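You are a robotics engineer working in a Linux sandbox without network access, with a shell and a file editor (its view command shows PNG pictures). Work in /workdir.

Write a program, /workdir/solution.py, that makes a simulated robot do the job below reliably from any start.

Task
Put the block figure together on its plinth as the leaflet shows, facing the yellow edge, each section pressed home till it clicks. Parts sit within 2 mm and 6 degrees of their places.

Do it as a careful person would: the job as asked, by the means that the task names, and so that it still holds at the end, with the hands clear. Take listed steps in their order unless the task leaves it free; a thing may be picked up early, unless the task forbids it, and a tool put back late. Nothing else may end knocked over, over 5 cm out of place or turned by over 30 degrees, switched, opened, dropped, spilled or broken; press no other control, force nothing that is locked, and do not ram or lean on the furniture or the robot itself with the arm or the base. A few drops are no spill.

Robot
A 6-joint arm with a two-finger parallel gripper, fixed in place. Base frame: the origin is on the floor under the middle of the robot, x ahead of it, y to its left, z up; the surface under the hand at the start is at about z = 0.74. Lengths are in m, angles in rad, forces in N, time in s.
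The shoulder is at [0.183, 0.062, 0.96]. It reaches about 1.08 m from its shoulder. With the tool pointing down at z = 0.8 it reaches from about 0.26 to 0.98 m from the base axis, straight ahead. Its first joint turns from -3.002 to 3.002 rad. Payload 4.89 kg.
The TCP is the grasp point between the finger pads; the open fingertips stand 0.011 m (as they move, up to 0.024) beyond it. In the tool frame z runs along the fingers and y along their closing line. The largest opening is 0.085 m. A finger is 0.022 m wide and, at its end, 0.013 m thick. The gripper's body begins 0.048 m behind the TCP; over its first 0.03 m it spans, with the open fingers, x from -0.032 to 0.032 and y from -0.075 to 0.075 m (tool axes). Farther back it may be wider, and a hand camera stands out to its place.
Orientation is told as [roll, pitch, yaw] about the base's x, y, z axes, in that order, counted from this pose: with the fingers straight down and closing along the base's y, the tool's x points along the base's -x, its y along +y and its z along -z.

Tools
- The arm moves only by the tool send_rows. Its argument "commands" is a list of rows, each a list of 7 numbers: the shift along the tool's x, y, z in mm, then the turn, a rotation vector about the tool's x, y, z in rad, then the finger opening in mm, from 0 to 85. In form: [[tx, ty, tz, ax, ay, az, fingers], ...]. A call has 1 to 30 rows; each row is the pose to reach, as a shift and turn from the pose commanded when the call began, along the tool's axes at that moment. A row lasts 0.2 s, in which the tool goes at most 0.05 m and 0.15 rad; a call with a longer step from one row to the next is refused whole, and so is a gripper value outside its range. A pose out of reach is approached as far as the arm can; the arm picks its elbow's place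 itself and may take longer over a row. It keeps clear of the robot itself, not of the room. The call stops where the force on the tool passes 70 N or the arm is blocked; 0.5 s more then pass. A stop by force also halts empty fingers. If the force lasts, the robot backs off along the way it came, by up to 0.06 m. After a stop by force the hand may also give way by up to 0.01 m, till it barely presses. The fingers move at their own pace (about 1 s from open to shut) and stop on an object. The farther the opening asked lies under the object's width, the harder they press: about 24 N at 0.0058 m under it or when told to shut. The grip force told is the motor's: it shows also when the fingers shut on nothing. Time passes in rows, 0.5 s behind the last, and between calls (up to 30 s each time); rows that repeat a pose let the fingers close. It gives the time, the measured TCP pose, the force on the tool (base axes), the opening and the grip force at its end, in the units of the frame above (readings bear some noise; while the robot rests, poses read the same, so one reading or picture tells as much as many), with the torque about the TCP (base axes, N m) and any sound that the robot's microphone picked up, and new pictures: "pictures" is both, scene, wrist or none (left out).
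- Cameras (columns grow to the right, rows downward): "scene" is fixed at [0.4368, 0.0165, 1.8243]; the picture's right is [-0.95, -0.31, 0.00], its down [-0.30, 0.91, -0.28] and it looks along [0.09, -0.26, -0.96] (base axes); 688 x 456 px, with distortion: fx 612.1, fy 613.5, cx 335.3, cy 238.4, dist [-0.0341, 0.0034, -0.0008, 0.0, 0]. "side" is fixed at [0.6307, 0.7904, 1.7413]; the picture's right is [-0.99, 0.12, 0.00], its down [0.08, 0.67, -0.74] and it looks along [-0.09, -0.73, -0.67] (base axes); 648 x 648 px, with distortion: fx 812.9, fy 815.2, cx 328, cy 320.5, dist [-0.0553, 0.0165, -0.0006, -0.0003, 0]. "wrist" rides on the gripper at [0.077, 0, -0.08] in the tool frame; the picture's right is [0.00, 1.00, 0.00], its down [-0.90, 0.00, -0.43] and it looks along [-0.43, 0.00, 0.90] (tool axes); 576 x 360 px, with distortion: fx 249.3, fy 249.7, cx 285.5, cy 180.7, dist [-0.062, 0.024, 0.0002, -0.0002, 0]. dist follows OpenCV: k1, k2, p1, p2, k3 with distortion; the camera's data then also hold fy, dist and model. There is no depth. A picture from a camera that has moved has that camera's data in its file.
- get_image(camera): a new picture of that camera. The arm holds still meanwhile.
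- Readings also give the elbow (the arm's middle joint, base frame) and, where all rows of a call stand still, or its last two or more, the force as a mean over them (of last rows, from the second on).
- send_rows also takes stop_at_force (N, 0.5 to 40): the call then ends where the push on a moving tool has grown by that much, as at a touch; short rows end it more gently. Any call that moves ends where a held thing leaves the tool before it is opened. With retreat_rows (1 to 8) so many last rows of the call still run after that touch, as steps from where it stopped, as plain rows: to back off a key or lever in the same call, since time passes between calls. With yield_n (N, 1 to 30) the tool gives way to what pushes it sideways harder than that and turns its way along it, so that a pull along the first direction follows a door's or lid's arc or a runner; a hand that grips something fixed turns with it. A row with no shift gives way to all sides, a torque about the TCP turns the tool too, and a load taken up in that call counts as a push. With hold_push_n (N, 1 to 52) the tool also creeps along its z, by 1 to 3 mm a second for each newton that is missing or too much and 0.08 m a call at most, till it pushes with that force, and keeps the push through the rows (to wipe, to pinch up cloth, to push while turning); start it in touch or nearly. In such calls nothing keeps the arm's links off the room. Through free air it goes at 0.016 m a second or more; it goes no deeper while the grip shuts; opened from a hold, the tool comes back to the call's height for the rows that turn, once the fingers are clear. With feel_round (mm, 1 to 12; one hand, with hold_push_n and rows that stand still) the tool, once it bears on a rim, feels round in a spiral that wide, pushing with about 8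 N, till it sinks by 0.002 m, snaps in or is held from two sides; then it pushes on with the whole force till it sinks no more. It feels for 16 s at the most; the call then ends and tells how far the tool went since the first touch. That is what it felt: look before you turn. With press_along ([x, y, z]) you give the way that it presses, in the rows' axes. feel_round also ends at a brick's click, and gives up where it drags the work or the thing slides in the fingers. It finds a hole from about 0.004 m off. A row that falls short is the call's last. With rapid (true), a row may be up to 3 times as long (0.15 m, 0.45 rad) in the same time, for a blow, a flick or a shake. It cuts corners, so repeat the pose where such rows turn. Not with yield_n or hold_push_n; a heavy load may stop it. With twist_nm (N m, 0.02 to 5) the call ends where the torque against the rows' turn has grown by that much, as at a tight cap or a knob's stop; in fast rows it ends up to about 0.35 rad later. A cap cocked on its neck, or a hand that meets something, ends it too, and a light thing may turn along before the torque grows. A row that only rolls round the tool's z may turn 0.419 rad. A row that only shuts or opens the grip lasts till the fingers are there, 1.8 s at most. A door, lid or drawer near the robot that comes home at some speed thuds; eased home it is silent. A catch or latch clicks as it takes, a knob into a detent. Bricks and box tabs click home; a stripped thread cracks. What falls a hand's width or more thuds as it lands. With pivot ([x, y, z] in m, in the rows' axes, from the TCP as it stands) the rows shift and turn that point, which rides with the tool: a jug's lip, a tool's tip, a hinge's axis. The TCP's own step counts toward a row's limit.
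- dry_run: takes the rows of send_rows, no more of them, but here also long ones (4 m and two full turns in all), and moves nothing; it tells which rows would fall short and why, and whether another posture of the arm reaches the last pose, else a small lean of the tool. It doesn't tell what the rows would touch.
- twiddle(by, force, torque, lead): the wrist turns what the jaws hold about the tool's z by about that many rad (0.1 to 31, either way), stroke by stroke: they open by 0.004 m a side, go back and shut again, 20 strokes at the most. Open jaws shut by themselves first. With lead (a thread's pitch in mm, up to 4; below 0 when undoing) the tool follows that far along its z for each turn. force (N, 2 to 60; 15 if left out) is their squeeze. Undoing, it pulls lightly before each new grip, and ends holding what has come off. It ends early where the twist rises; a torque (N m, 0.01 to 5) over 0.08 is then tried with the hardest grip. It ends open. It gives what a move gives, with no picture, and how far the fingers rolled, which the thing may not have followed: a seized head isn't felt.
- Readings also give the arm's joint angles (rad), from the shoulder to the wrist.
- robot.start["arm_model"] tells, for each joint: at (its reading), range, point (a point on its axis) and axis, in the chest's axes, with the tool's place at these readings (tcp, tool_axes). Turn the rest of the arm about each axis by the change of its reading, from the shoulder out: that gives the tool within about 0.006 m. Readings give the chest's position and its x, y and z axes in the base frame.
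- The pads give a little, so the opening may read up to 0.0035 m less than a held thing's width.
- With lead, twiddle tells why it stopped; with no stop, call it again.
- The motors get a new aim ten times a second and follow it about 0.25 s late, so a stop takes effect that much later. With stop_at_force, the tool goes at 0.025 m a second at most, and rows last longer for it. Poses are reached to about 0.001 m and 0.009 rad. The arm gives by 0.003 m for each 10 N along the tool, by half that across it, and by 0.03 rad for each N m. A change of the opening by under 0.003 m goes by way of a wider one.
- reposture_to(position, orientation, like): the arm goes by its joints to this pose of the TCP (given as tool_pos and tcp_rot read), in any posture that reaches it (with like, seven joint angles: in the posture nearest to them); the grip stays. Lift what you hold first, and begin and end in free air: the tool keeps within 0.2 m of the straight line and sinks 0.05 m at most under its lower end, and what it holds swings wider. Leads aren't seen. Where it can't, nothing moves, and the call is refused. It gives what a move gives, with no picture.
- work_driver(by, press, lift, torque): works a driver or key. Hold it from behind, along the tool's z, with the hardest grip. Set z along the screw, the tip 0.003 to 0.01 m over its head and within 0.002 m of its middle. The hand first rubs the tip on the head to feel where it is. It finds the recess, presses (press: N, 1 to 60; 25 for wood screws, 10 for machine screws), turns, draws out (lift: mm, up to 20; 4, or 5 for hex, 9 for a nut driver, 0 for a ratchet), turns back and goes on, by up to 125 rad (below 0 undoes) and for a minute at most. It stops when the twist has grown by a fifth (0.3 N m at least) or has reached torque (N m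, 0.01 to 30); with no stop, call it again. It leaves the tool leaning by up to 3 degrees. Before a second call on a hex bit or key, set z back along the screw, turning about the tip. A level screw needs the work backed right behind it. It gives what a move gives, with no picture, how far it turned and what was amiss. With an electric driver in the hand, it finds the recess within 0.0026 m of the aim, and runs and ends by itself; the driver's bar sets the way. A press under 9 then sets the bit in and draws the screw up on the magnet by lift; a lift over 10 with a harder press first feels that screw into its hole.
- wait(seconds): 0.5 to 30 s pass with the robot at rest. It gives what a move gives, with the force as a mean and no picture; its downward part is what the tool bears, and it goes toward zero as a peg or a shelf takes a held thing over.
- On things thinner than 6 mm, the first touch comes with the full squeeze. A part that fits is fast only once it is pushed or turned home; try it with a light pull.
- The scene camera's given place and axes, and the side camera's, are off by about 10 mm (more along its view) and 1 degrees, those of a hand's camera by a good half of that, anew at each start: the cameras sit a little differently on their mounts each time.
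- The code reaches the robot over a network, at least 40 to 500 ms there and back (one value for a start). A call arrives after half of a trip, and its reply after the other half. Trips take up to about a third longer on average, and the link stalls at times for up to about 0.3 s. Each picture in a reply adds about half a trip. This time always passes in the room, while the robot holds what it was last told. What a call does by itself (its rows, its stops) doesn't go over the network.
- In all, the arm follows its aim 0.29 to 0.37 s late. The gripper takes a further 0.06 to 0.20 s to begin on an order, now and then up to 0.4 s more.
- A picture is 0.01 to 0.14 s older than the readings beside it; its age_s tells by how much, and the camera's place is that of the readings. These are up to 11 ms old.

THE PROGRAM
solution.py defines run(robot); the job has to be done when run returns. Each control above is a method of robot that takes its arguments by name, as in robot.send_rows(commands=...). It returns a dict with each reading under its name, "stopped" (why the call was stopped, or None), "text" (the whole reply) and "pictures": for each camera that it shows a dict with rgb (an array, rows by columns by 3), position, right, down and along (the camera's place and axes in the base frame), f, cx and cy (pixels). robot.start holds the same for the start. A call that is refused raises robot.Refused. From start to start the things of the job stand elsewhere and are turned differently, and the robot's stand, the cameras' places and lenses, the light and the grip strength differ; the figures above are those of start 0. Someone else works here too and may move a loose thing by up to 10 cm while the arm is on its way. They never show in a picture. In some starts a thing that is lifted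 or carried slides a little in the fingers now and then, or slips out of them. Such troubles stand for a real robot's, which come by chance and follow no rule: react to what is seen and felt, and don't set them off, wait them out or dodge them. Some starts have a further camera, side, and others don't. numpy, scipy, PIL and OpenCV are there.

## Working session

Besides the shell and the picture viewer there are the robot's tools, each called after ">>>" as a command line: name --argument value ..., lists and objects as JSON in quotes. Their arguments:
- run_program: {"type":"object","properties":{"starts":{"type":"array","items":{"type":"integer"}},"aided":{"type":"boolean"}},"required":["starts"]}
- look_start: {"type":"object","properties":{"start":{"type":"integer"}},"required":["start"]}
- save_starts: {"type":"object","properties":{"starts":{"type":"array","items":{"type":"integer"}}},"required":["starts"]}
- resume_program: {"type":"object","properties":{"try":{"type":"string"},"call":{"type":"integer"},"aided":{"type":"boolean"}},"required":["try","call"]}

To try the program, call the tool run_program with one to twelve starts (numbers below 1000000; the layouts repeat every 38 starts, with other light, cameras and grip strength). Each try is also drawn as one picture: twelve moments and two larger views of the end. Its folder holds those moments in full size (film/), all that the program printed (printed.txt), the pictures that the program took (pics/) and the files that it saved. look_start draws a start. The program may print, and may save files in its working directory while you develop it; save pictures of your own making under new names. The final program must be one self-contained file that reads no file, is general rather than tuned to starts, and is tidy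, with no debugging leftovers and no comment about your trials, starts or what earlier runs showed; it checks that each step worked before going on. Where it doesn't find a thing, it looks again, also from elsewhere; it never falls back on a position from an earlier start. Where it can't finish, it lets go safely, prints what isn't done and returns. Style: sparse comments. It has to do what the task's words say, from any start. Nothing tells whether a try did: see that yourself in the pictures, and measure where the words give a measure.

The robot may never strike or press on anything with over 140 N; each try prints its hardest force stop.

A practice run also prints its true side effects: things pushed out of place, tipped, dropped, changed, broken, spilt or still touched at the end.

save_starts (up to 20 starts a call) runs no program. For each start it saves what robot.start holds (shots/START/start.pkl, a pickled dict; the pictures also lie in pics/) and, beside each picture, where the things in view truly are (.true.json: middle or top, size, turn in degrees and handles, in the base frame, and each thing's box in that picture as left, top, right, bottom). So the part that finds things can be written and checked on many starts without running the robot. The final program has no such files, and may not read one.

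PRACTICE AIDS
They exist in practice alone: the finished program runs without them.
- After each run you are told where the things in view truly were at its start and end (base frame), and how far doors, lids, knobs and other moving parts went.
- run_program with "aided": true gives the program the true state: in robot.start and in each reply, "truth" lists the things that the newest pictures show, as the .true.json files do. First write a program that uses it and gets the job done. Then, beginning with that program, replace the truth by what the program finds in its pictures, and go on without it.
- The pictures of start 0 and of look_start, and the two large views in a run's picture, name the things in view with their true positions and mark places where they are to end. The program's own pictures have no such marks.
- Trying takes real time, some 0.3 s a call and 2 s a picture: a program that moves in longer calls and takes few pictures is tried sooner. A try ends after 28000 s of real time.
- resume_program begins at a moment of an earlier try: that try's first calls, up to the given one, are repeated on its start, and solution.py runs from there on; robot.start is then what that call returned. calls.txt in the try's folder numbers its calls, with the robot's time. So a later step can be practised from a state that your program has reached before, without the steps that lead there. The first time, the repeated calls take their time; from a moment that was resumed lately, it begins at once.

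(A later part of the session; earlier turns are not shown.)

```bash
cd /workdir && for f in train.py mine.py pack.py tr.py see.py t2.py; do echo "=== $f"; cat $f; done; ls runs; ls ds | sed 's/_[0-9]*\.npy//' | sed 's/[0-9]*$//' | sort | uniq -c; du -sh ds; cat l1.log
```

```text
=== train.py
import os; os.environ['OPENBLAS_NUM_THREADS']='1'
import numpy as np, cv2, glob, pickle, sys, time, multiprocessing as mp
from scipy.linalg.blas import sgemm
cv2.setNumThreads(0)
NC=20
SPEC=[(3,12,24),(3,24,24),(1,96,32),(3,32,32),(1,128,32),(3,32,32),(1,128,32),(3,32,32),(3,32,32),(3,32,24),(3,24,24),(1,24,NC)]
SIZES=[(k*k*a+1)*b for k,a,b in SPEC]
def split(flat):
    o=np.cumsum([0]+SIZES); return [flat[o[i]:o[i+1]].reshape(-1,SPEC[i][2]) for i in range(len(SPEC))]
def fold(x): n,h,w,c=x.shape; return x.reshape(n,h//2,2,w//2,2*c).transpose(0,1,3,2,4).reshape(n,h//2,w//2,4*c)
def unfold(x): n,h,w,c=x.shape; return x.reshape(n,h,w,2,c//2).transpose(0,1,3,2,4).reshape(n,2*h,2*w,c//4)
def conv(x,Wb,relu=True):
    n,h,w,c=x.shape; W,b=Wb[:-1],Wb[-1]; co=len(b)
    if len(W)==c:
        y=x.reshape(-1,c)@W; y+=b; y=y.reshape(n,h,w,co); xp=x
    else:
        xp=np.zeros((n,h+2,w+2,c),'f'); xp[:,1:-1,1:-1]=x; X=xp.reshape(-1,c); L=len(X)-2*(w+2)-2
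        Y=np.empty((len(X),co),'f'); Y[:]=b
        for k in range(9):
            o=k//3*(w+2)+k%3; sgemm(1,W[k*c:(k+1)*c].T,X[o:o+L].T,1,Y[:L].T,overwrite_c=1)
        y=Y.reshape(n,h+2,w+2,co)[:,:h,:w]
    return (np.maximum(y,0) if relu else y),xp
def back(dy,y,xp,Wb,G,relu=True,need=True):
    n,h,w,co=dy.shape; c=xp.shape[-1]; W=Wb[:-1]
    if len(W)==c:
        D=(dy*(y>0) if relu else dy).reshape(-1,co); G[:-1]+=xp.reshape(-1,c).T@D; G[-1]+=np.ones(len(D),'f')@D
        return (D@W.T).reshape(n,h,w,c)
    D=np.zeros((n,h+2,w+2,co),'f'); np.multiply(dy,y>0,out=D[:,:h,:w]); X=xp.reshape(-1,c); L=len(X)-2*(w+2)-2; D=D.reshape(-1,co)[:L]
    G[-1]+=np.ones(L,'f')@D; dX=np.zeros_like(X) if need else None
    for k in range(9):
        o=k//3*(w+2)+k%3; G[k*c:(k+1)*c]+=X[o:o+L].T@D
        if need: sgemm(1,W[k*c:(k+1)*c].T,D.T,1,dX[o:o+L].T,trans_a=1,overwrite_c=1)
    return dX.reshape(xp.shape)[:,1:-1,1:-1] if need else None
def upadd(x,s): n,h,w,c=x.shape; return (s.reshape(n,h,2,w,2,c)+x[:,:,None,:,None]).reshape(s.shape)
def pool(d): return d[:,::2,::2]+d[:,1::2,::2]+d[:,::2,1::2]+d[:,1::2,1::2]
def forward(P,x):
    Y=[];XP=[]
    def f(x,relu=True):
        y,xp=conv(x,P[len(Y)],relu); Y.append(y);XP.append(xp); return y
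    for l in range(4): x=f(f(fold(x)))
    for l in (5,3,1): x=f(upadd(x,Y[l]))
    z=f(x,False); z-=z.max(-1,keepdims=True); e=np.exp(z); e/=e.sum(-1,keepdims=True)
    return e,Y,XP
def grad(P,G,x,t):
    p,Y,XP=forward(P,x); wt=t.sum(-1,keepdims=True); loss=-(t*np.log(p+1e-6)).sum()/wt.size
    b=lambda i,d,**k:back(d,Y[i],XP[i],P[i],G[i],**k)
    d=b(11,(p*wt-t)/np.float32(wt.size),relu=False); S={}
    for i,l in ((10,1),(9,3),(8,5)): S[l]=b(i,d); d=pool(S[l])
    for l in (7,5,3,1):
        if l in S: d=d+S[l]
        d=b(l-1,b(l,d),need=l>1)
        if l>1: d=unfold(d)
    return loss
def norm(rgb): return (np.sqrt(rgb/np.float32(255))*4-2.6).astype('f')
CW=np.r_[.4,np.ones(16),.4,.3,.3].astype('f'); CW[10:13]=1.4; CW[13:15]=1.6; CW[[3,6,9,12]]=2; CW[15:17]=.7
EYE=np.zeros((256,NC),'f'); EYE[:NC]=np.diag(CW)/4
class Data:
    def __init__(s,pats,seed):
        s.f=[];pw=[]
        for pat,w in pats:
            fs=sorted(f for f in glob.glob(pat) if f[-6]!='.' and f not in s.f); s.f+=fs; pw+=[w]*len(fs)
        s.T=[]
        for e in 'ch':
            C=[np.load(f[:-3]+e+'.npy') if os.path.exists(f[:-3]+e+'.npy') else np.zeros((0,3)) for f in s.f]; C=np.concatenate([np.c_[c,np.full(len(c),i)] for i,c in enumerate(C)])
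            cum=np.cumsum(C[:,2]*np.array(pw)[C[:,3].astype(int)]); s.T.append((C,cum/cum[-1]))
        s.r=np.random.default_rng(seed); s.pw=np.cumsum(pw)/np.sum(pw)
    def one(s,S=112):
        r=s.r; u=r.random()
        if u<.87: C,cum=s.T[int(u>.47)]; x,y,_,i=C[np.searchsorted(cum,r.random())]; a=np.load(s.f[int(i)],mmap_mode='r'); x+=r.normal()*16; y+=r.normal()*16
        else: a=np.load(s.f[np.searchsorted(s.pw,r.random())],mmap_mode='r'); x,y=r.random(2)*a.shape[1::-1]
        h,w=a.shape[:2]; sc=np.exp(r.uniform(-.25,.3)); an=r.uniform(0,6.3) if r.random()<.5 else r.normal()*.15
        m=S/2*sc; x=np.clip(x,m*.9,w-m*.9); y=np.clip(y,m*.9,h-m*.9)
        A=sc*np.array([[np.cos(an),-np.sin(an)],[np.sin(an),np.cos(an)]])@np.diag([r.choice([-1,1]),1])
        R=int(m*1.45)+2; x0,y0=max(int(x)-R,0),max(int(y)-R,0); a=np.array(a[y0:int(y)+R,x0:int(x)+R])
        Mx=np.c_[A,[x-x0,y-y0]-A@[(S-1)/2]*1 if 0 else np.array([x-x0,y-y0])-A@np.full(2,(S-1)/2)]
        im=cv2.warpAffine(a[...,:3].astype('f'),Mx,(S,S),flags=cv2.INTER_CUBIC|cv2.WARP_INVERSE_MAP,borderMode=cv2.BORDER_REPLICATE)
        lab=cv2.warpAffine(a[...,3].copy(),Mx,(S,S),flags=cv2.INTER_NEAREST|cv2.WARP_INVERSE_MAP,borderValue=255)
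        u=r.random()
        if u<.3: im=cv2.GaussianBlur(im,(0,0),r.uniform(.4,1.1))
        elif u<.45: im=im+(im-cv2.GaussianBlur(im,(0,0),1.2))*np.float32(r.uniform(0,.8))
        im=(np.clip(im,0,255)/255)**np.float32(np.exp(r.normal()*.12)); g=im.mean(-1,keepdims=True); im=g+(im-g)*np.float32(r.uniform(.85,1.15))
        im=im*(np.exp(r.normal()*.16+r.normal(size=3)*.025+r.normal()*np.array([.035,0,-.045]))*255).astype('f')
        im+=r.standard_normal((S,S,r.choice([1,3])),dtype='f')*np.float32(r.uniform(0,2)**2)
        t=EYE[lab[::2,::2]]+EYE[lab[1::2,::2]]+EYE[lab[::2,1::2]]+EYE[lab[1::2,1::2]]
        return norm(np.clip(im,0,255).round()),t
class Soap:
    def __init__(s,W):
        a,b=W.shape; s.L=np.zeros((a,a),'f');s.R=np.zeros((b,b),'f');s.QL=None;s.m=np.zeros_like(W);s.v=np.zeros_like(W);s.t=0
    def step(s,W,G,lr,wd):
        s.L+=(G@G.T-s.L)*.02; s.R+=(G.T@G-s.R)*.02
        if s.QL is None: s.QL=np.linalg.eigh(s.L)[1][:,::-1].copy(); s.QR=np.linalg.eigh(s.R)[1][:,::-1].copy(); return
        s.t+=1; s.m+=(G-s.m)*.06; g=s.QL.T@G@s.QR; s.v+=(g*g-s.v)*.015
        u=(s.QL.T@s.m@s.QR)/(np.sqrt(s.v/(1-.985**s.t))+1e-10)/(1-.94**s.t); W-=lr*(s.QL@u@s.QR.T)+lr*wd*W
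        if s.t%25==0 or s.t<25:
            A=s.L@s.QL; o=np.argsort(-(s.QL*A).sum(0)); s.v=s.v[o]; s.QL=np.linalg.qr(A[:,o])[0]
            A=s.R@s.QR; o=np.argsort(-(s.QR*A).sum(0)); s.v=s.v[:,o]; s.QR=np.linalg.qr(A[:,o])[0]
def main(init,out,secs,lr0,pats,B=4):
    N=sum(SIZES); sh=[np.frombuffer(mp.RawArray('f',N),'f') for _ in range(3)]; P=split(sh[0]); st=np.frombuffer(mp.RawArray('d',4)); bar=mp.Barrier(2); r=np.random.default_rng(0)
    if init=='-':
        for i,W in enumerate(P): W[:-1]=r.normal(size=W[:-1].shape)*np.sqrt((1 if i>7 else 2)/len(W))
    else: sh[0][:]=np.load(init)
    me=int(os.fork()==0); D=Data(pats,int(time.time())*2+me); G=split(sh[1+me]); GA,GB=split(sh[1]),split(sh[2])
    mine=[i for i in range(len(P)) if (i in (0,1,3,5,9,11))==me]; O={i:Soap(P[i]) for i in mine}; t0=time.time(); ls=[]; it=0; nxt=60
    while True:
        sh[1+me][:]=0; l=0
        for _ in range(B//2):
            b=[D.one() for _ in range(2)]; l+=grad(P,G,np.stack([a for a,_ in b]),np.stack([a for _,a in b]))/(B//2)
        ls.append(l); it+=1
        if not me: st[0]=(time.time()-t0)/secs
        bar.wait(); f=st[0]
        if f>=1: break
        lr=lr0*min(1,it/100)*min(1,(1-f)/.6+.01)
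        for i in mine: O[i].step(P[i],GA[i]+GB[i],np.float32(lr),.02)
        bar.wait()
        if not me and time.time()-t0>nxt: print(it,round(time.time()-t0),round(float(np.mean(ls)),4),flush=True); ls=[]; nxt+=max(60,secs/20); np.save(out,sh[0])
    if me: os._exit(0)
    np.save(out,sh[0]); print('done',it)
if __name__=='__main__':
    main(sys.argv[1],sys.argv[2],float(sys.argv[3]),float(sys.argv[4]),[(p.split('=')[0],float(p.split('=')[1])) for p in sys.argv[5:]])
=== mine.py
from train import *
COL=np.repeat(np.arange(10),[1,3,3,3,3,2,2,1,1,1]); P=split(np.load(sys.argv[1])); r=np.random.default_rng(0); tot=[]
fs=sorted(f for f in glob.glob('ds/*.npy') if f[-6] != '.')
for f in fs[int(sys.argv[2])::2]:
    a=np.load(f); h,w=a.shape[:2]; p=forward(P,norm(np.pad(a[...,:3],((0,-h%16),(0,-w%16),(0,0)),'edge'))[None])[0][0][:h//2,:w//2]
    lab=a[::2,::2,3]; ok=lab<255; l=np.where(ok,lab,0); pk=np.take_along_axis(p,l[...,None].astype(int),-1)[...,0]; pc=np.take_along_axis(p@(COL[:,None]==np.arange(10)).astype('f'),COL[l][...,None],-1)[...,0]
    kit=np.maximum(p[...,1:17].sum(-1),(l>0)&(l<17))
    e=((1-pc)+.4*(pc-pk))*ok*(.12+kit); e=cv2.erode(e.astype('f'),np.ones((2,2),np.uint8))**2
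    s=e.sum(); j=r.choice(e.size,24,p=(e/s).ravel().astype('d')/(e/s).astype('d').sum()); np.save(f[:-4]+'.h.npy',np.c_[j%(w//2)*2,j//(w//2)*2,np.full(24,s**.7)]); tot.append((s,f))
tot.sort(reverse=True); print(np.mean([t for t,_ in tot]),[(round(float(t)),f[3:-4]) for t,f in tot[:8]])
=== pack.py
import numpy as np, zlib, base64, sys, textwrap
from train import split, SPEC
P=split(np.load(sys.argv[1])); Q=float(sys.argv[2]) if len(sys.argv)>2 else 8
steps=[float('%.3g'%max(W[:-1].std()/(Q*(2 if i in(0,11) else 1)),np.abs(W).max()/127)) for i,W in enumerate(P)]
raw=b''.join(np.clip(np.round(W/s),-127,127).astype(np.int8).tobytes() for W,s in zip(P,steps))
c=zlib.compressobj(9,zlib.DEFLATED,15,9,zlib.Z_HUFFMAN_ONLY); t=base64.b85encode(c.compress(raw)+c.flush()).decode()
L=', '.join(f'({W.shape[0]}, {W.shape[1]}, {s})' for W,s in zip(P,steps))
L='\n'.join(textwrap.wrap(L.replace(', ',',@').replace('),@','), '),112,initial_indent='LAYERS = [',subsequent_indent=' '*10)).replace('@',' ')
open('src/x_weights.py','w').write('\n\n# ---------------------------------------------------------------- the pixel classifier: rows, columns and step of each layer\n\n'+L+']\nWEIGHTS = (\n'+''.join(f"    '{t[i:i+114]}'\n" for i in range(0,len(t),114))+')\n')
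print(len(t))
=== tr.py
import sys,re
# tr.py run pattern before after [max]
L=open(sys.argv[1]+'/trace.txt').read().split('\n'); pat,b,a=sys.argv[2],int(sys.argv[3]),int(sys.argv[4]); mx=int(sys.argv[5]) if len(sys.argv)>5 else 99
keep=set(); n=0
for i,l in enumerate(L):
    if re.search(pat,l) and n<mx: n+=1; keep|=set(range(max(i-b,0),min(i+a+1,len(L))))
last=-1; out=''
for i in sorted(keep):
    l=L[i].strip(); l=re.sub(r' settled.*| cpu \d+','',l); l=re.sub(r'stopped in row (\d+): the force on the tool changed[^\[]*?(snap)? \[',r'TOUCH\1 \2 [',l); l=re.sub(r'stopped in row \d+: it sank[^\[]*?(snap)? \[',r'SANK \1 [',l)
    l=l.replace("['hold_push_n', 'press_along', 'feel_round']",'feel').replace("['stop_at_force']",'g').replace(' section',''); l=re.sub(r'\s+',' ',l)
    if i!=last+1: out+=f'\n--{i}: '
    out+=l+' | '; last=i
print(sys.argv[1],out)
=== see.py
# see.py name i j k ... : picture, label, net
from dev import *
import label
ims=[]
for a in sys.argv[1:]:
    x=np.load(f'ds/{a}.npy'); rgb=np.ascontiguousarray(x[...,:3]); lab=x[...,3]
    ims.append(np.hstack([rgb[...,::-1],(label.PAL[lab]*.7+rgb[...,::-1]*.3).astype(np.uint8),cv2.resize(label.PAL[classify(rgb).argmax(-1)],None,fx=2,fy=2,interpolation=0)]))
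cv2.imwrite('v/a.png',np.vstack(ims))
=== t2.py
from dev import *
Ms=pickle.load(open('mounts0.pkl','rb'))
for run in sys.argv[1:]:
    V,M=load(run); S=[v for v in V[:6] if v.eye[2]>.99]; t=time.time(); sc=Scene(); tt=lambda:round(time.time()-t,1)
    for v in S: v.evidence
    t0=tt(); ok=sc.find_mat(S); t1=tt(); q=sc.seek(sc.figure,S); t2=tt()
    sc.figure.slack=FLAT*[1,1,5,5,5,1]
    refine(S,[sc.figure,sc.mat],windows=(12,8,5,3),calibrate=True)
    D=inv(Ms[run])@M
    print(run,len(S),ok,round(q,2),'mount err',(D[:3,3]*1000).round(1),(rotvec(D)/DEG).round(2),t0,t1,t2,tt())
    sc.find_leaflet(S); sc.find_cloth(S); out=[]
    for p in sc.loose:
        q=sc.seek(p,S); d,a,ti=compare(p.name,p.shape,p.pose,S[-1].truth)
        out.append(f"{'!!' if d>.004 or a>6 else ''}{p.name[:11]} q{q:.2f} {d*1000:.1f}mm {a:.0f}° t{ti}")
    print('  ',' | '.join(out),tt(),flush=True)
003_start4
004_start5
005_start5
006_start5
007_start38
007_start41
007_start42
007_start44
008_start46
008_start48
008_start49
008_start53
008_start55
008_start63
008_start64
008_start65
008_start67
008_start70
008_start73
008_start75
009_start36
011_start1
011_start2
011_start7
011_start9
012_start12
012_start13
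012_start16
012_start19
     64 005_start
      1 005_start5_0.c.npy
      1 005_start5_0.h.npy
      1 005_start5_1.c.npy
      1 005_start5_1.h.npy
      1 005_start5_10.c.npy
      1 005_start5_10.h.npy
      1 005_start5_11.c.npy
      1 005_start5_11.h.npy
      1 005_start5_12.c.npy
      1 005_start5_12.h.npy
      1 005_start5_13.c.npy
      1 005_start5_13.h.npy
      1 005_start5_14.c.npy
      1 005_start5_14.h.npy
      1 005_start5_15.c.npy
      1 005_start5_15.h.npy
      1 005_start5_16.c.npy
      1 005_start5_16.h.npy
      1 005_start5_17.c.npy
      1 005_start5_17.h.npy
      1 005_start5_18.c.npy
      1 005_start5_18.h.npy
      1 005_start5_19.c.npy
      1 005_start5_19.h.npy
      1 005_start5_2.c.npy
      1 005_start5_2.h.npy
      1 005_start5_20.c.npy
      1 005_start5_20.h.npy
      1 005_start5_21.c.npy
      1 005_start5_21.h.npy
      1 005_start5_22.c.npy
      1 005_start5_22.h.npy
      1 005_start5_23.c.npy
      1 005_start5_23.h.npy
      1 005_start5_24.c.npy
      1 005_start5_24.h.npy
      1 005_start5_25.c.npy
      1 005_start5_25.h.npy
      1 005_start5_26.c.npy
      1 005_start5_26.h.npy
      1 005_start5_27.c.npy
      1 005_start5_27.h.npy
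      1 005_start5_28.c.npy
      1 005_start5_28.h.npy
      1 005_start5_29.c.npy
      1 005_start5_29.h.npy
      1 005_start5_3.c.npy
      1 005_start5_3.h.npy
      1 005_start5_30.c.npy
      1 005_start5_30.h.npy
      1 005_start5_31.c.npy
      1 005_start5_31.h.npy
      1 005_start5_32.c.npy
      1 005_start5_32.h.npy
      1 005_start5_33.c.npy
      1 005_start5_33.h.npy
      1 005_start5_34.c.npy
      1 005_start5_34.h.npy
      1 005_start5_35.c.npy
      1 005_start5_35.h.npy
      1 005_start5_36.c.npy
      1 005_start5_36.h.npy
      1 005_start5_37.c.npy
      1 005_start5_37.h.npy
      1 005_start5_38.c.npy
      1 005_start5_38.h.npy
      1 005_start5_39.c.npy
      1 005_start5_39.h.npy
      1 005_start5_4.c.npy
      1 005_start5_4.h.npy
      1 005_start5_40.c.npy
      1 005_start5_40.h.npy
      1 005_start5_41.c.npy
      1 005_start5_41.h.npy
      1 005_start5_42.c.npy
      1 005_start5_42.h.npy
      1 005_start5_43.c.npy
      1 005_start5_43.h.npy
      1 005_start5_44.c.npy
      1 005_start5_44.h.npy
      1 005_start5_45.c.npy
      1 005_start5_45.h.npy
      1 005_start5_46.c.npy
      1 005_start5_46.h.npy
      1 005_start5_47.c.npy
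      1 005_start5_47.h.npy
      1 005_start5_48.c.npy
      1 005_start5_48.h.npy
      1 005_start5_49.c.npy
      1 005_start5_49.h.npy
      1 005_start5_5.c.npy
      1 005_start5_5.h.npy
      1 005_start5_50.c.npy
      1 005_start5_50.h.npy
      1 005_start5_51.c.npy
      1 005_start5_51.h.npy
      1 005_start5_52.c.npy
      1 005_start5_52.h.npy
      1 005_start5_53.c.npy
      1 005_start5_53.h.npy
      1 005_start5_54.c.npy
      1 005_start5_54.h.npy
      1 005_start5_55.c.npy
      1 005_start5_55.h.npy
      1 005_start5_56.c.npy
      1 005_start5_56.h.npy
< truncated lines 318-1659 >
...npy
      1 011_start7_100.c.npy
      1 011_start7_101.c.npy
      1 011_start7_102.c.npy
      1 011_start7_103.c.npy
      1 011_start7_104.c.npy
      1 011_start7_105.c.npy
      1 011_start7_106.c.npy
      1 011_start7_107.c.npy
      1 011_start7_108.c.npy
      1 011_start7_109.c.npy
      1 011_start7_11.c.npy
      1 011_start7_110.c.npy
      1 011_start7_111.c.npy
      1 011_start7_112.c.npy
      1 011_start7_113.c.npy
      1 011_start7_114.c.npy
      1 011_start7_115.c.npy
      1 011_start7_116.c.npy
      1 011_start7_117.c.npy
      1 011_start7_118.c.npy
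      1 011_start7_119.c.npy
      1 011_start7_12.c.npy
      1 011_start7_120.c.npy
      1 011_start7_121.c.npy
      1 011_start7_13.c.npy
      1 011_start7_14.c.npy
      1 011_start7_15.c.npy
      1 011_start7_16.c.npy
      1 011_start7_17.c.npy
      1 011_start7_18.c.npy
      1 011_start7_19.c.npy
      1 011_start7_2.c.npy
      1 011_start7_20.c.npy
      1 011_start7_21.c.npy
      1 011_start7_22.c.npy
      1 011_start7_23.c.npy
      1 011_start7_24.c.npy
      1 011_start7_25.c.npy
      1 011_start7_26.c.npy
      1 011_start7_27.c.npy
      1 011_start7_28.c.npy
      1 011_start7_29.c.npy
      1 011_start7_3.c.npy
      1 011_start7_30.c.npy
      1 011_start7_31.c.npy
      1 011_start7_32.c.npy
      1 011_start7_33.c.npy
      1 011_start7_34.c.npy
      1 011_start7_35.c.npy
      1 011_start7_36.c.npy
      1 011_start7_37.c.npy
      1 011_start7_38.c.npy
      1 011_start7_39.c.npy
      1 011_start7_4.c.npy
      1 011_start7_40.c.npy
      1 011_start7_41.c.npy
      1 011_start7_42.c.npy
      1 011_start7_43.c.npy
      1 011_start7_44.c.npy
      1 011_start7_45.c.npy
      1 011_start7_46.c.npy
      1 011_start7_47.c.npy
      1 011_start7_48.c.npy
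      1 011_start7_49.c.npy
      1 011_start7_5.c.npy
      1 011_start7_50.c.npy
      1 011_start7_51.c.npy
      1 011_start7_52.c.npy
      1 011_start7_53.c.npy
      1 011_start7_54.c.npy
      1 011_start7_55.c.npy
      1 011_start7_56.c.npy
      1 011_start7_57.c.npy
      1 011_start7_58.c.npy
      1 011_start7_59.c.npy
      1 011_start7_6.c.npy
      1 011_start7_60.c.npy
      1 011_start7_61.c.npy
      1 011_start7_62.c.npy
      1 011_start7_63.c.npy
      1 011_start7_64.c.npy
      1 011_start7_65.c.npy
      1 011_start7_66.c.npy
      1 011_start7_67.c.npy
      1 011_start7_68.c.npy
      1 011_start7_69.c.npy
      1 011_start7_7.c.npy
      1 011_start7_70.c.npy
      1 011_start7_71.c.npy
      1 011_start7_72.c.npy
      1 011_start7_73.c.npy
      1 011_start7_74.c.npy
      1 011_start7_75.c.npy
      1 011_start7_76.c.npy
      1 011_start7_77.c.npy
      1 011_start7_78.c.npy
      1 011_start7_79.c.npy
      1 011_start7_8.c.npy
      1 011_start7_80.c.npy
      1 011_start7_81.c.npy
      1 011_start7_82.c.npy
      1 011_start7_83.c.npy
      1 011_start7_84.c.npy
      1 011_start7_85.c.npy
      1 011_start7_86.c.npy
      1 011_start7_87.c.npy
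      1 011_start7_88.c.npy
      1 011_start7_89.c.npy
      1 011_start7_9.c.npy
      1 011_start7_90.c.npy
      1 011_start7_91.c.npy
      1 011_start7_92.c.npy
      1 011_start7_93.c.npy
      1 011_start7_94.c.npy
      1 011_start7_95.c.npy
      1 011_start7_96.c.npy
      1 011_start7_97.c.npy
      1 011_start7_98.c.npy
      1 011_start7_99.c.npy
      1 011_start9_0.c.npy
      1 011_start9_1.c.npy
      1 011_start9_10.c.npy
      1 011_start9_100.c.npy
      1 011_start9_101.c.npy
      1 011_start9_102.c.npy
      1 011_start9_103.c.npy
      1 011_start9_104.c.npy
      1 011_start9_105.c.npy
      1 011_start9_106.c.npy
      1 011_start9_107.c.npy
      1 011_start9_108.c.npy
      1 011_start9_11.c.npy
      1 011_start9_12.c.npy
      1 011_start9_13.c.npy
      1 011_start9_14.c.npy
      1 011_start9_15.c.npy
      1 011_start9_16.c.npy
      1 011_start9_17.c.npy
      1 011_start9_18.c.npy
      1 011_start9_19.c.npy
      1 011_start9_2.c.npy
      1 011_start9_20.c.npy
      1 011_start9_21.c.npy
      1 011_start9_22.c.npy
      1 011_start9_23.c.npy
      1 011_start9_24.c.npy
      1 011_start9_25.c.npy
      1 011_start9_26.c.npy
      1 011_start9_27.c.npy
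      1 011_start9_28.c.npy
      1 011_start9_29.c.npy
      1 011_start9_3.c.npy
      1 011_start9_30.c.npy
      1 011_start9_31.c.npy
      1 011_start9_32.c.npy
      1 011_start9_33.c.npy
      1 011_start9_34.c.npy
      1 011_start9_35.c.npy
      1 011_start9_36.c.npy
      1 011_start9_37.c.npy
      1 011_start9_38.c.npy
      1 011_start9_39.c.npy
      1 011_start9_4.c.npy
      1 011_start9_40.c.npy
      1 011_start9_41.c.npy
      1 011_start9_42.c.npy
      1 011_start9_43.c.npy
      1 011_start9_44.c.npy
      1 011_start9_45.c.npy
      1 011_start9_46.c.npy
      1 011_start9_47.c.npy
      1 011_start9_48.c.npy
      1 011_start9_49.c.npy
      1 011_start9_5.c.npy
      1 011_start9_50.c.npy
      1 011_start9_51.c.npy
      1 011_start9_52.c.npy
      1 011_start9_53.c.npy
      1 011_start9_54.c.npy
      1 011_start9_55.c.npy
      1 011_start9_56.c.npy
      1 011_start9_57.c.npy
      1 011_start9_58.c.npy
      1 011_start9_59.c.npy
      1 011_start9_6.c.npy
      1 011_start9_60.c.npy
      1 011_start9_61.c.npy
      1 011_start9_62.c.npy
      1 011_start9_63.c.npy
      1 011_start9_64.c.npy
      1 011_start9_65.c.npy
      1 011_start9_66.c.npy
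      1 011_start9_67.c.npy
      1 011_start9_68.c.npy
      1 011_start9_69.c.npy
      1 011_start9_7.c.npy
      1 011_start9_70.c.npy
      1 011_start9_71.c.npy
      1 011_start9_72.c.npy
      1 011_start9_73.c.npy
      1 011_start9_74.c.npy
      1 011_start9_75.c.npy
      1 011_start9_76.c.npy
      1 011_start9_77.c.npy
      1 011_start9_78.c.npy
      1 011_start9_79.c.npy
      1 011_start9_8.c.npy
      1 011_start9_80.c.npy
      1 011_start9_81.c.npy
      1 011_start9_82.c.npy
      1 011_start9_83.c.npy
      1 011_start9_84.c.npy
      1 011_start9_85.c.npy
      1 011_start9_86.c.npy
      1 011_start9_87.c.npy
      1 011_start9_88.c.npy
      1 011_start9_89.c.npy
      1 011_start9_9.c.npy
      1 011_start9_90.c.npy
      1 011_start9_91.c.npy
      1 011_start9_92.c.npy
      1 011_start9_93.c.npy
      1 011_start9_94.c.npy
      1 011_start9_95.c.npy
      1 011_start9_96.c.npy
      1 011_start9_97.c.npy
      1 011_start9_98.c.npy
      1 011_start9_99.c.npy
    227 012_start
      1 012_start12_0.c.npy
      1 012_start12_1.c.npy
      1 012_start12_10.c.npy
      1 012_start12_11.c.npy
      1 012_start12_12.c.npy
      1 012_start12_13.c.npy
      1 012_start12_14.c.npy
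      1 012_start12_15.c.npy
      1 012_start12_16.c.npy
      1 012_start12_17.c.npy
      1 012_start12_18.c.npy
      1 012_start12_19.c.npy
      1 012_start12_2.c.npy
      1 012_start12_20.c.npy
      1 012_start12_21.c.npy
      1 012_start12_22.c.npy
      1 012_start12_23.c.npy
      1 012_start12_24.c.npy
      1 012_start12_25.c.npy
      1 012_start12_26.c.npy
      1 012_start12_27.c.npy
      1 012_start12_28.c.npy
      1 012_start12_29.c.npy
      1 012_start12_3.c.npy
      1 012_start12_30.c.npy
      1 012_start12_31.c.npy
      1 012_start12_32.c.npy
      1 012_start12_33.c.npy
      1 012_start12_34.c.npy
      1 012_start12_35.c.npy
      1 012_start12_36.c.npy
      1 012_start12_37.c.npy
      1 012_start12_38.c.npy
      1 012_start12_39.c.npy
      1 012_start12_4.c.npy
      1 012_start12_40.c.npy
      1 012_start12_41.c.npy
      1 012_start12_42.c.npy
      1 012_start12_43.c.npy
      1 012_start12_44.c.npy
      1 012_start12_45.c.npy
      1 012_start12_46.c.npy
      1 012_start12_47.c.npy
      1 012_start12_48.c.npy
      1 012_start12_49.c.npy
      1 012_start12_5.c.npy
      1 012_start12_50.c.npy
      1 012_start12_51.c.npy
      1 012_start12_52.c.npy
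      1 012_start12_53.c.npy
      1 012_start12_54.c.npy
      1 012_start12_55.c.npy
      1 012_start12_56.c.npy
      1 012_start12_57.c.npy
      1 012_start12_6.c.npy
      1 012_start12_7.c.npy
      1 012_start12_8.c.npy
      1 012_start12_9.c.npy
      1 012_start13_0.c.npy
      1 012_start13_1.c.npy
      1 012_start13_10.c.npy
      1 012_start13_11.c.npy
      1 012_start13_12.c.npy
      1 012_start13_13.c.npy
      1 012_start13_14.c.npy
      1 012_start13_15.c.npy
      1 012_start13_16.c.npy
      1 012_start13_17.c.npy
      1 012_start13_18.c.npy
      1 012_start13_19.c.npy
      1 012_start13_2.c.npy
      1 012_start13_20.c.npy
      1 012_start13_21.c.npy
      1 012_start13_22.c.npy
      1 012_start13_23.c.npy
      1 012_start13_24.c.npy
      1 012_start13_25.c.npy
      1 012_start13_26.c.npy
      1 012_start13_27.c.npy
      1 012_start13_28.c.npy
      1 012_start13_29.c.npy
      1 012_start13_3.c.npy
      1 012_start13_30.c.npy
      1 012_start13_31.c.npy
      1 012_start13_32.c.npy
      1 012_start13_33.c.npy
      1 012_start13_34.c.npy
      1 012_start13_35.c.npy
      1 012_start13_36.c.npy
      1 012_start13_37.c.npy
      1 012_start13_38.c.npy
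      1 012_start13_39.c.npy
      1 012_start13_4.c.npy
      1 012_start13_40.c.npy
      1 012_start13_41.c.npy
      1 012_start13_42.c.npy
      1 012_start13_43.c.npy
      1 012_start13_44.c.npy
      1 012_start13_45.c.npy
      1 012_start13_46.c.npy
      1 012_start13_47.c.npy
      1 012_start13_48.c.npy
      1 012_start13_49.c.npy
      1 012_start13_5.c.npy
      1 012_start13_50.c.npy
      1 012_start13_6.c.npy
      1 012_start13_7.c.npy
      1 012_start13_8.c.npy
      1 012_start13_9.c.npy
      1 012_start16_0.c.npy
      1 012_start16_1.c.npy
      1 012_start16_10.c.npy
      1 012_start16_11.c.npy
      1 012_start16_12.c.npy
      1 012_start16_13.c.npy
      1 012_start16_14.c.npy
      1 012_start16_15.c.npy
      1 012_start16_16.c.npy
      1 012_start16_17.c.npy
      1 012_start16_18.c.npy
      1 012_start16_19.c.npy
      1 012_start16_2.c.npy
      1 012_start16_20.c.npy
      1 012_start16_21.c.npy
      1 012_start16_22.c.npy
      1 012_start16_23.c.npy
      1 012_start16_24.c.npy
      1 012_start16_25.c.npy
      1 012_start16_26.c.npy
      1 012_start16_27.c.npy
      1 012_start16_28.c.npy
      1 012_start16_29.c.npy
      1 012_start16_3.c.npy
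      1 012_start16_30.c.npy
      1 012_start16_31.c.npy
      1 012_start16_32.c.npy
      1 012_start16_33.c.npy
      1 012_start16_34.c.npy
      1 012_start16_35.c.npy
      1 012_start16_36.c.npy
      1 012_start16_37.c.npy
      1 012_start16_38.c.npy
      1 012_start16_39.c.npy
      1 012_start16_4.c.npy
      1 012_start16_40.c.npy
      1 012_start16_41.c.npy
      1 012_start16_42.c.npy
      1 012_start16_43.c.npy
      1 012_start16_44.c.npy
      1 012_start16_45.c.npy
      1 012_start16_46.c.npy
      1 012_start16_47.c.npy
      1 012_start16_48.c.npy
      1 012_start16_49.c.npy
      1 012_start16_5.c.npy
      1 012_start16_50.c.npy
      1 012_start16_51.c.npy
      1 012_start16_52.c.npy
      1 012_start16_6.c.npy
      1 012_start16_7.c.npy
      1 012_start16_8.c.npy
      1 012_start16_9.c.npy
      1 012_start19_0.c.npy
      1 012_start19_1.c.npy
      1 012_start19_10.c.npy
      1 012_start19_11.c.npy
      1 012_start19_12.c.npy
      1 012_start19_13.c.npy
      1 012_start19_14.c.npy
      1 012_start19_15.c.npy
      1 012_start19_16.c.npy
      1 012_start19_17.c.npy
      1 012_start19_18.c.npy
      1 012_start19_19.c.npy
      1 012_start19_2.c.npy
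      1 012_start19_20.c.npy
      1 012_start19_21.c.npy
      1 012_start19_22.c.npy
      1 012_start19_23.c.npy
      1 012_start19_24.c.npy
      1 012_start19_25.c.npy
      1 012_start19_26.c.npy
      1 012_start19_27.c.npy
      1 012_start19_28.c.npy
      1 012_start19_29.c.npy
      1 012_start19_3.c.npy
      1 012_start19_30.c.npy
      1 012_start19_31.c.npy
      1 012_start19_32.c.npy
      1 012_start19_33.c.npy
      1 012_start19_34.c.npy
      1 012_start19_35.c.npy
      1 012_start19_36.c.npy
      1 012_start19_37.c.npy
      1 012_start19_38.c.npy
      1 012_start19_39.c.npy
      1 012_start19_4.c.npy
      1 012_start19_40.c.npy
      1 012_start19_41.c.npy
      1 012_start19_42.c.npy
      1 012_start19_43.c.npy
      1 012_start19_44.c.npy
      1 012_start19_45.c.npy
      1 012_start19_46.c.npy
      1 012_start19_47.c.npy
      1 012_start19_48.c.npy
      1 012_start19_49.c.npy
      1 012_start19_5.c.npy
      1 012_start19_50.c.npy
      1 012_start19_51.c.npy
      1 012_start19_52.c.npy
      1 012_start19_53.c.npy
      1 012_start19_54.c.npy
      1 012_start19_55.c.npy
      1 012_start19_56.c.npy
      1 012_start19_57.c.npy
      1 012_start19_58.c.npy
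      1 012_start19_59.c.npy
      1 012_start19_6.c.npy
      1 012_start19_60.c.npy
      1 012_start19_61.c.npy
      1 012_start19_62.c.npy
      1 012_start19_63.c.npy
      1 012_start19_64.c.npy
      1 012_start19_7.c.npy
      1 012_start19_8.c.npy
      1 012_start19_9.c.npy
     38 scene
      1 scene_0.c.npy
      1 scene_0.h.npy
      1 scene_1.c.npy
      1 scene_1.h.npy
      1 scene_10.c.npy
      1 scene_10.h.npy
      1 scene_11.c.npy
      1 scene_11.h.npy
      1 scene_12.c.npy
      1 scene_12.h.npy
      1 scene_13.c.npy
      1 scene_13.h.npy
      1 scene_14.c.npy
      1 scene_14.h.npy
      1 scene_15.c.npy
      1 scene_15.h.npy
      1 scene_16.c.npy
      1 scene_16.h.npy
      1 scene_17.c.npy
      1 scene_17.h.npy
      1 scene_18.c.npy
      1 scene_18.h.npy
      1 scene_19.c.npy
      1 scene_19.h.npy
      1 scene_2.c.npy
      1 scene_2.h.npy
      1 scene_20.c.npy
      1 scene_20.h.npy
      1 scene_21.c.npy
      1 scene_21.h.npy
      1 scene_22.c.npy
      1 scene_22.h.npy
      1 scene_23.c.npy
      1 scene_23.h.npy
      1 scene_24.c.npy
      1 scene_24.h.npy
      1 scene_25.c.npy
      1 scene_25.h.npy
      1 scene_26.c.npy
      1 scene_26.h.npy
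      1 scene_27.c.npy
      1 scene_27.h.npy
      1 scene_28.c.npy
      1 scene_28.h.npy
      1 scene_29.c.npy
      1 scene_29.h.npy
      1 scene_3.c.npy
      1 scene_3.h.npy
      1 scene_30.c.npy
      1 scene_30.h.npy
      1 scene_31.c.npy
      1 scene_31.h.npy
      1 scene_32.c.npy
      1 scene_32.h.npy
      1 scene_33.c.npy
      1 scene_33.h.npy
      1 scene_34.c.npy
      1 scene_34.h.npy
      1 scene_35.c.npy
      1 scene_35.h.npy
      1 scene_36.c.npy
      1 scene_36.h.npy
      1 scene_37.c.npy
      1 scene_37.h.npy
      1 scene_4.c.npy
      1 scene_4.h.npy
      1 scene_5.c.npy
      1 scene_5.h.npy
      1 scene_6.c.npy
      1 scene_6.h.npy
      1 scene_7.c.npy
      1 scene_7.h.npy
      1 scene_8.c.npy
      1 scene_8.h.npy
      1 scene_9.c.npy
      1 scene_9.h.npy
1.1G	ds
011_start7 122 dM [-0.1 -0.2 -0.1] [-0.06  0.05 -0.02] off [-0.53 -0.4  -0.03] [] 85
011_start9 109 dM [ 0.1 -0.2  0. ] [-0.07 -0.   -0.03] off [-0.36 -0.57  0.04] [] 73
009_start36 76 dM [ 0.  -0.1  0. ] [-0.01  0.03  0.01] off [-0.04 -1.14  0.01] [('belly sec', 180, 19)] 52
```

View /workdir/start0/pics/000_side.png

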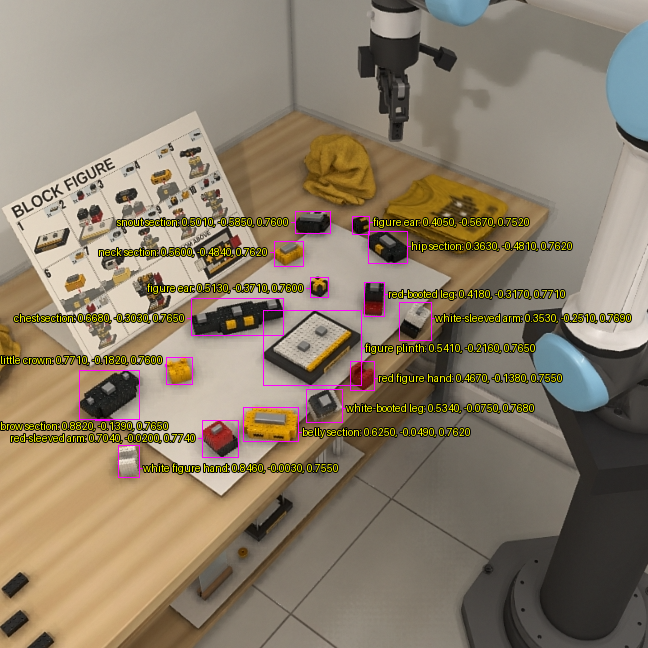

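```bash
cd /workdir && ls runs/011_start1 runs/011_start1/film | head -40; python3 tr.py runs/011_start1 'add hip' 0 45 1
```

```text
runs/011_start1:
calls.txt
film
film.png
log.pkl
pics
printed.txt
solution.py
trace.txt

runs/011_start1/film:
00_0s.png
01_36s.png
02_88s.png
03_128s.png
04_164s.png
05_239s.png
06_300s.png
07_415s.png
08_518s.png
09_712s.png
10_835s.png
11_950s.png
runs/011_start1 
--126: > add hip t 192.1 | > pick hip t 192.1 | > inspect hip t 192.1 | pic 24 | seek hip [0.76 0.13] flat err [-1. 0.2 -0.2] yaw 0.2 tilt 0.0/0 | > choose_hold hip t 196.5 | hold [ 0. 0. 25.] [ 0. 0. -1.] cam [1. 0. 0.] w 48 open 62 slant 0 cost 0.77 | pic 25 | judge [0.87 1.01] | align [ 0.3 -0.9 0.5] 0.008 t 206.8 | rows 13 g t 210.3 None [0.0, -0.3, -0.7] w 0.0625 | > install hip t 213.8 | > gauge t 222.2 | pic 26 | judge [0.68 0.86] | grasp [-1.2 0.1 26.3] err [-0.3 0.5 -0.7] yaw 0.2 tilt 0.7/0 | > track_figure t 223.3 | judge [0.7 0.44] | True err [-1.1 0.5 0.1] yaw 0.7 tilt 0.0/0 | align [ 0.3 0.2 -0.3] 0.005 t 228.4 | rows 8 g t 230.4 TOUCH6 [0.4, 0.5, -0.1] w 0.0481 | rows 5 feel t 233.6 SANK snap [1.2, 0.6, 1.7] w 0.0481 [0.0008, 0.0, -0.0082] | > let_go t 233.6 | > confirm hip t 237.1 | pic 27 | > track_figure t 238.3 | judge [0.77 0.58] | True err [-0.7 0.6 0.1] yaw 0.3 tilt 0.0/0 | > add belly t 238.3 | > pick belly t 238.3 | > inspect belly t 238.3 | pic 28 | seek belly [0.77 0.77] flat err [-0.9 0.7 -0.2] yaw 0.3 tilt 0.0/0 | > choose_hold belly t 243.3 | hold [ 0. 0. 25.] [ 0. 0. -1.] cam [1. 0. 0.] w 48 open 62 slant 0 cost 0.77 | pic 29 | judge [0.85 0.98] | align [0.3 0.1 0.1] 0.004 t 249.1 | rows 13 g t 252.6 None [-0.4, -0.1, -0.1] w 0.0621 | > install belly t 256.1 | > gauge t 260.8 | pic 30 | judge [0.63 0.83] | grasp [ 0.1 0.1 26.2] err [ 0. -0.2 0.7]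 yaw 0.0 tilt 0.2/1 | > track_figure t 261.9 | judge [0.66 0.36] | 
```

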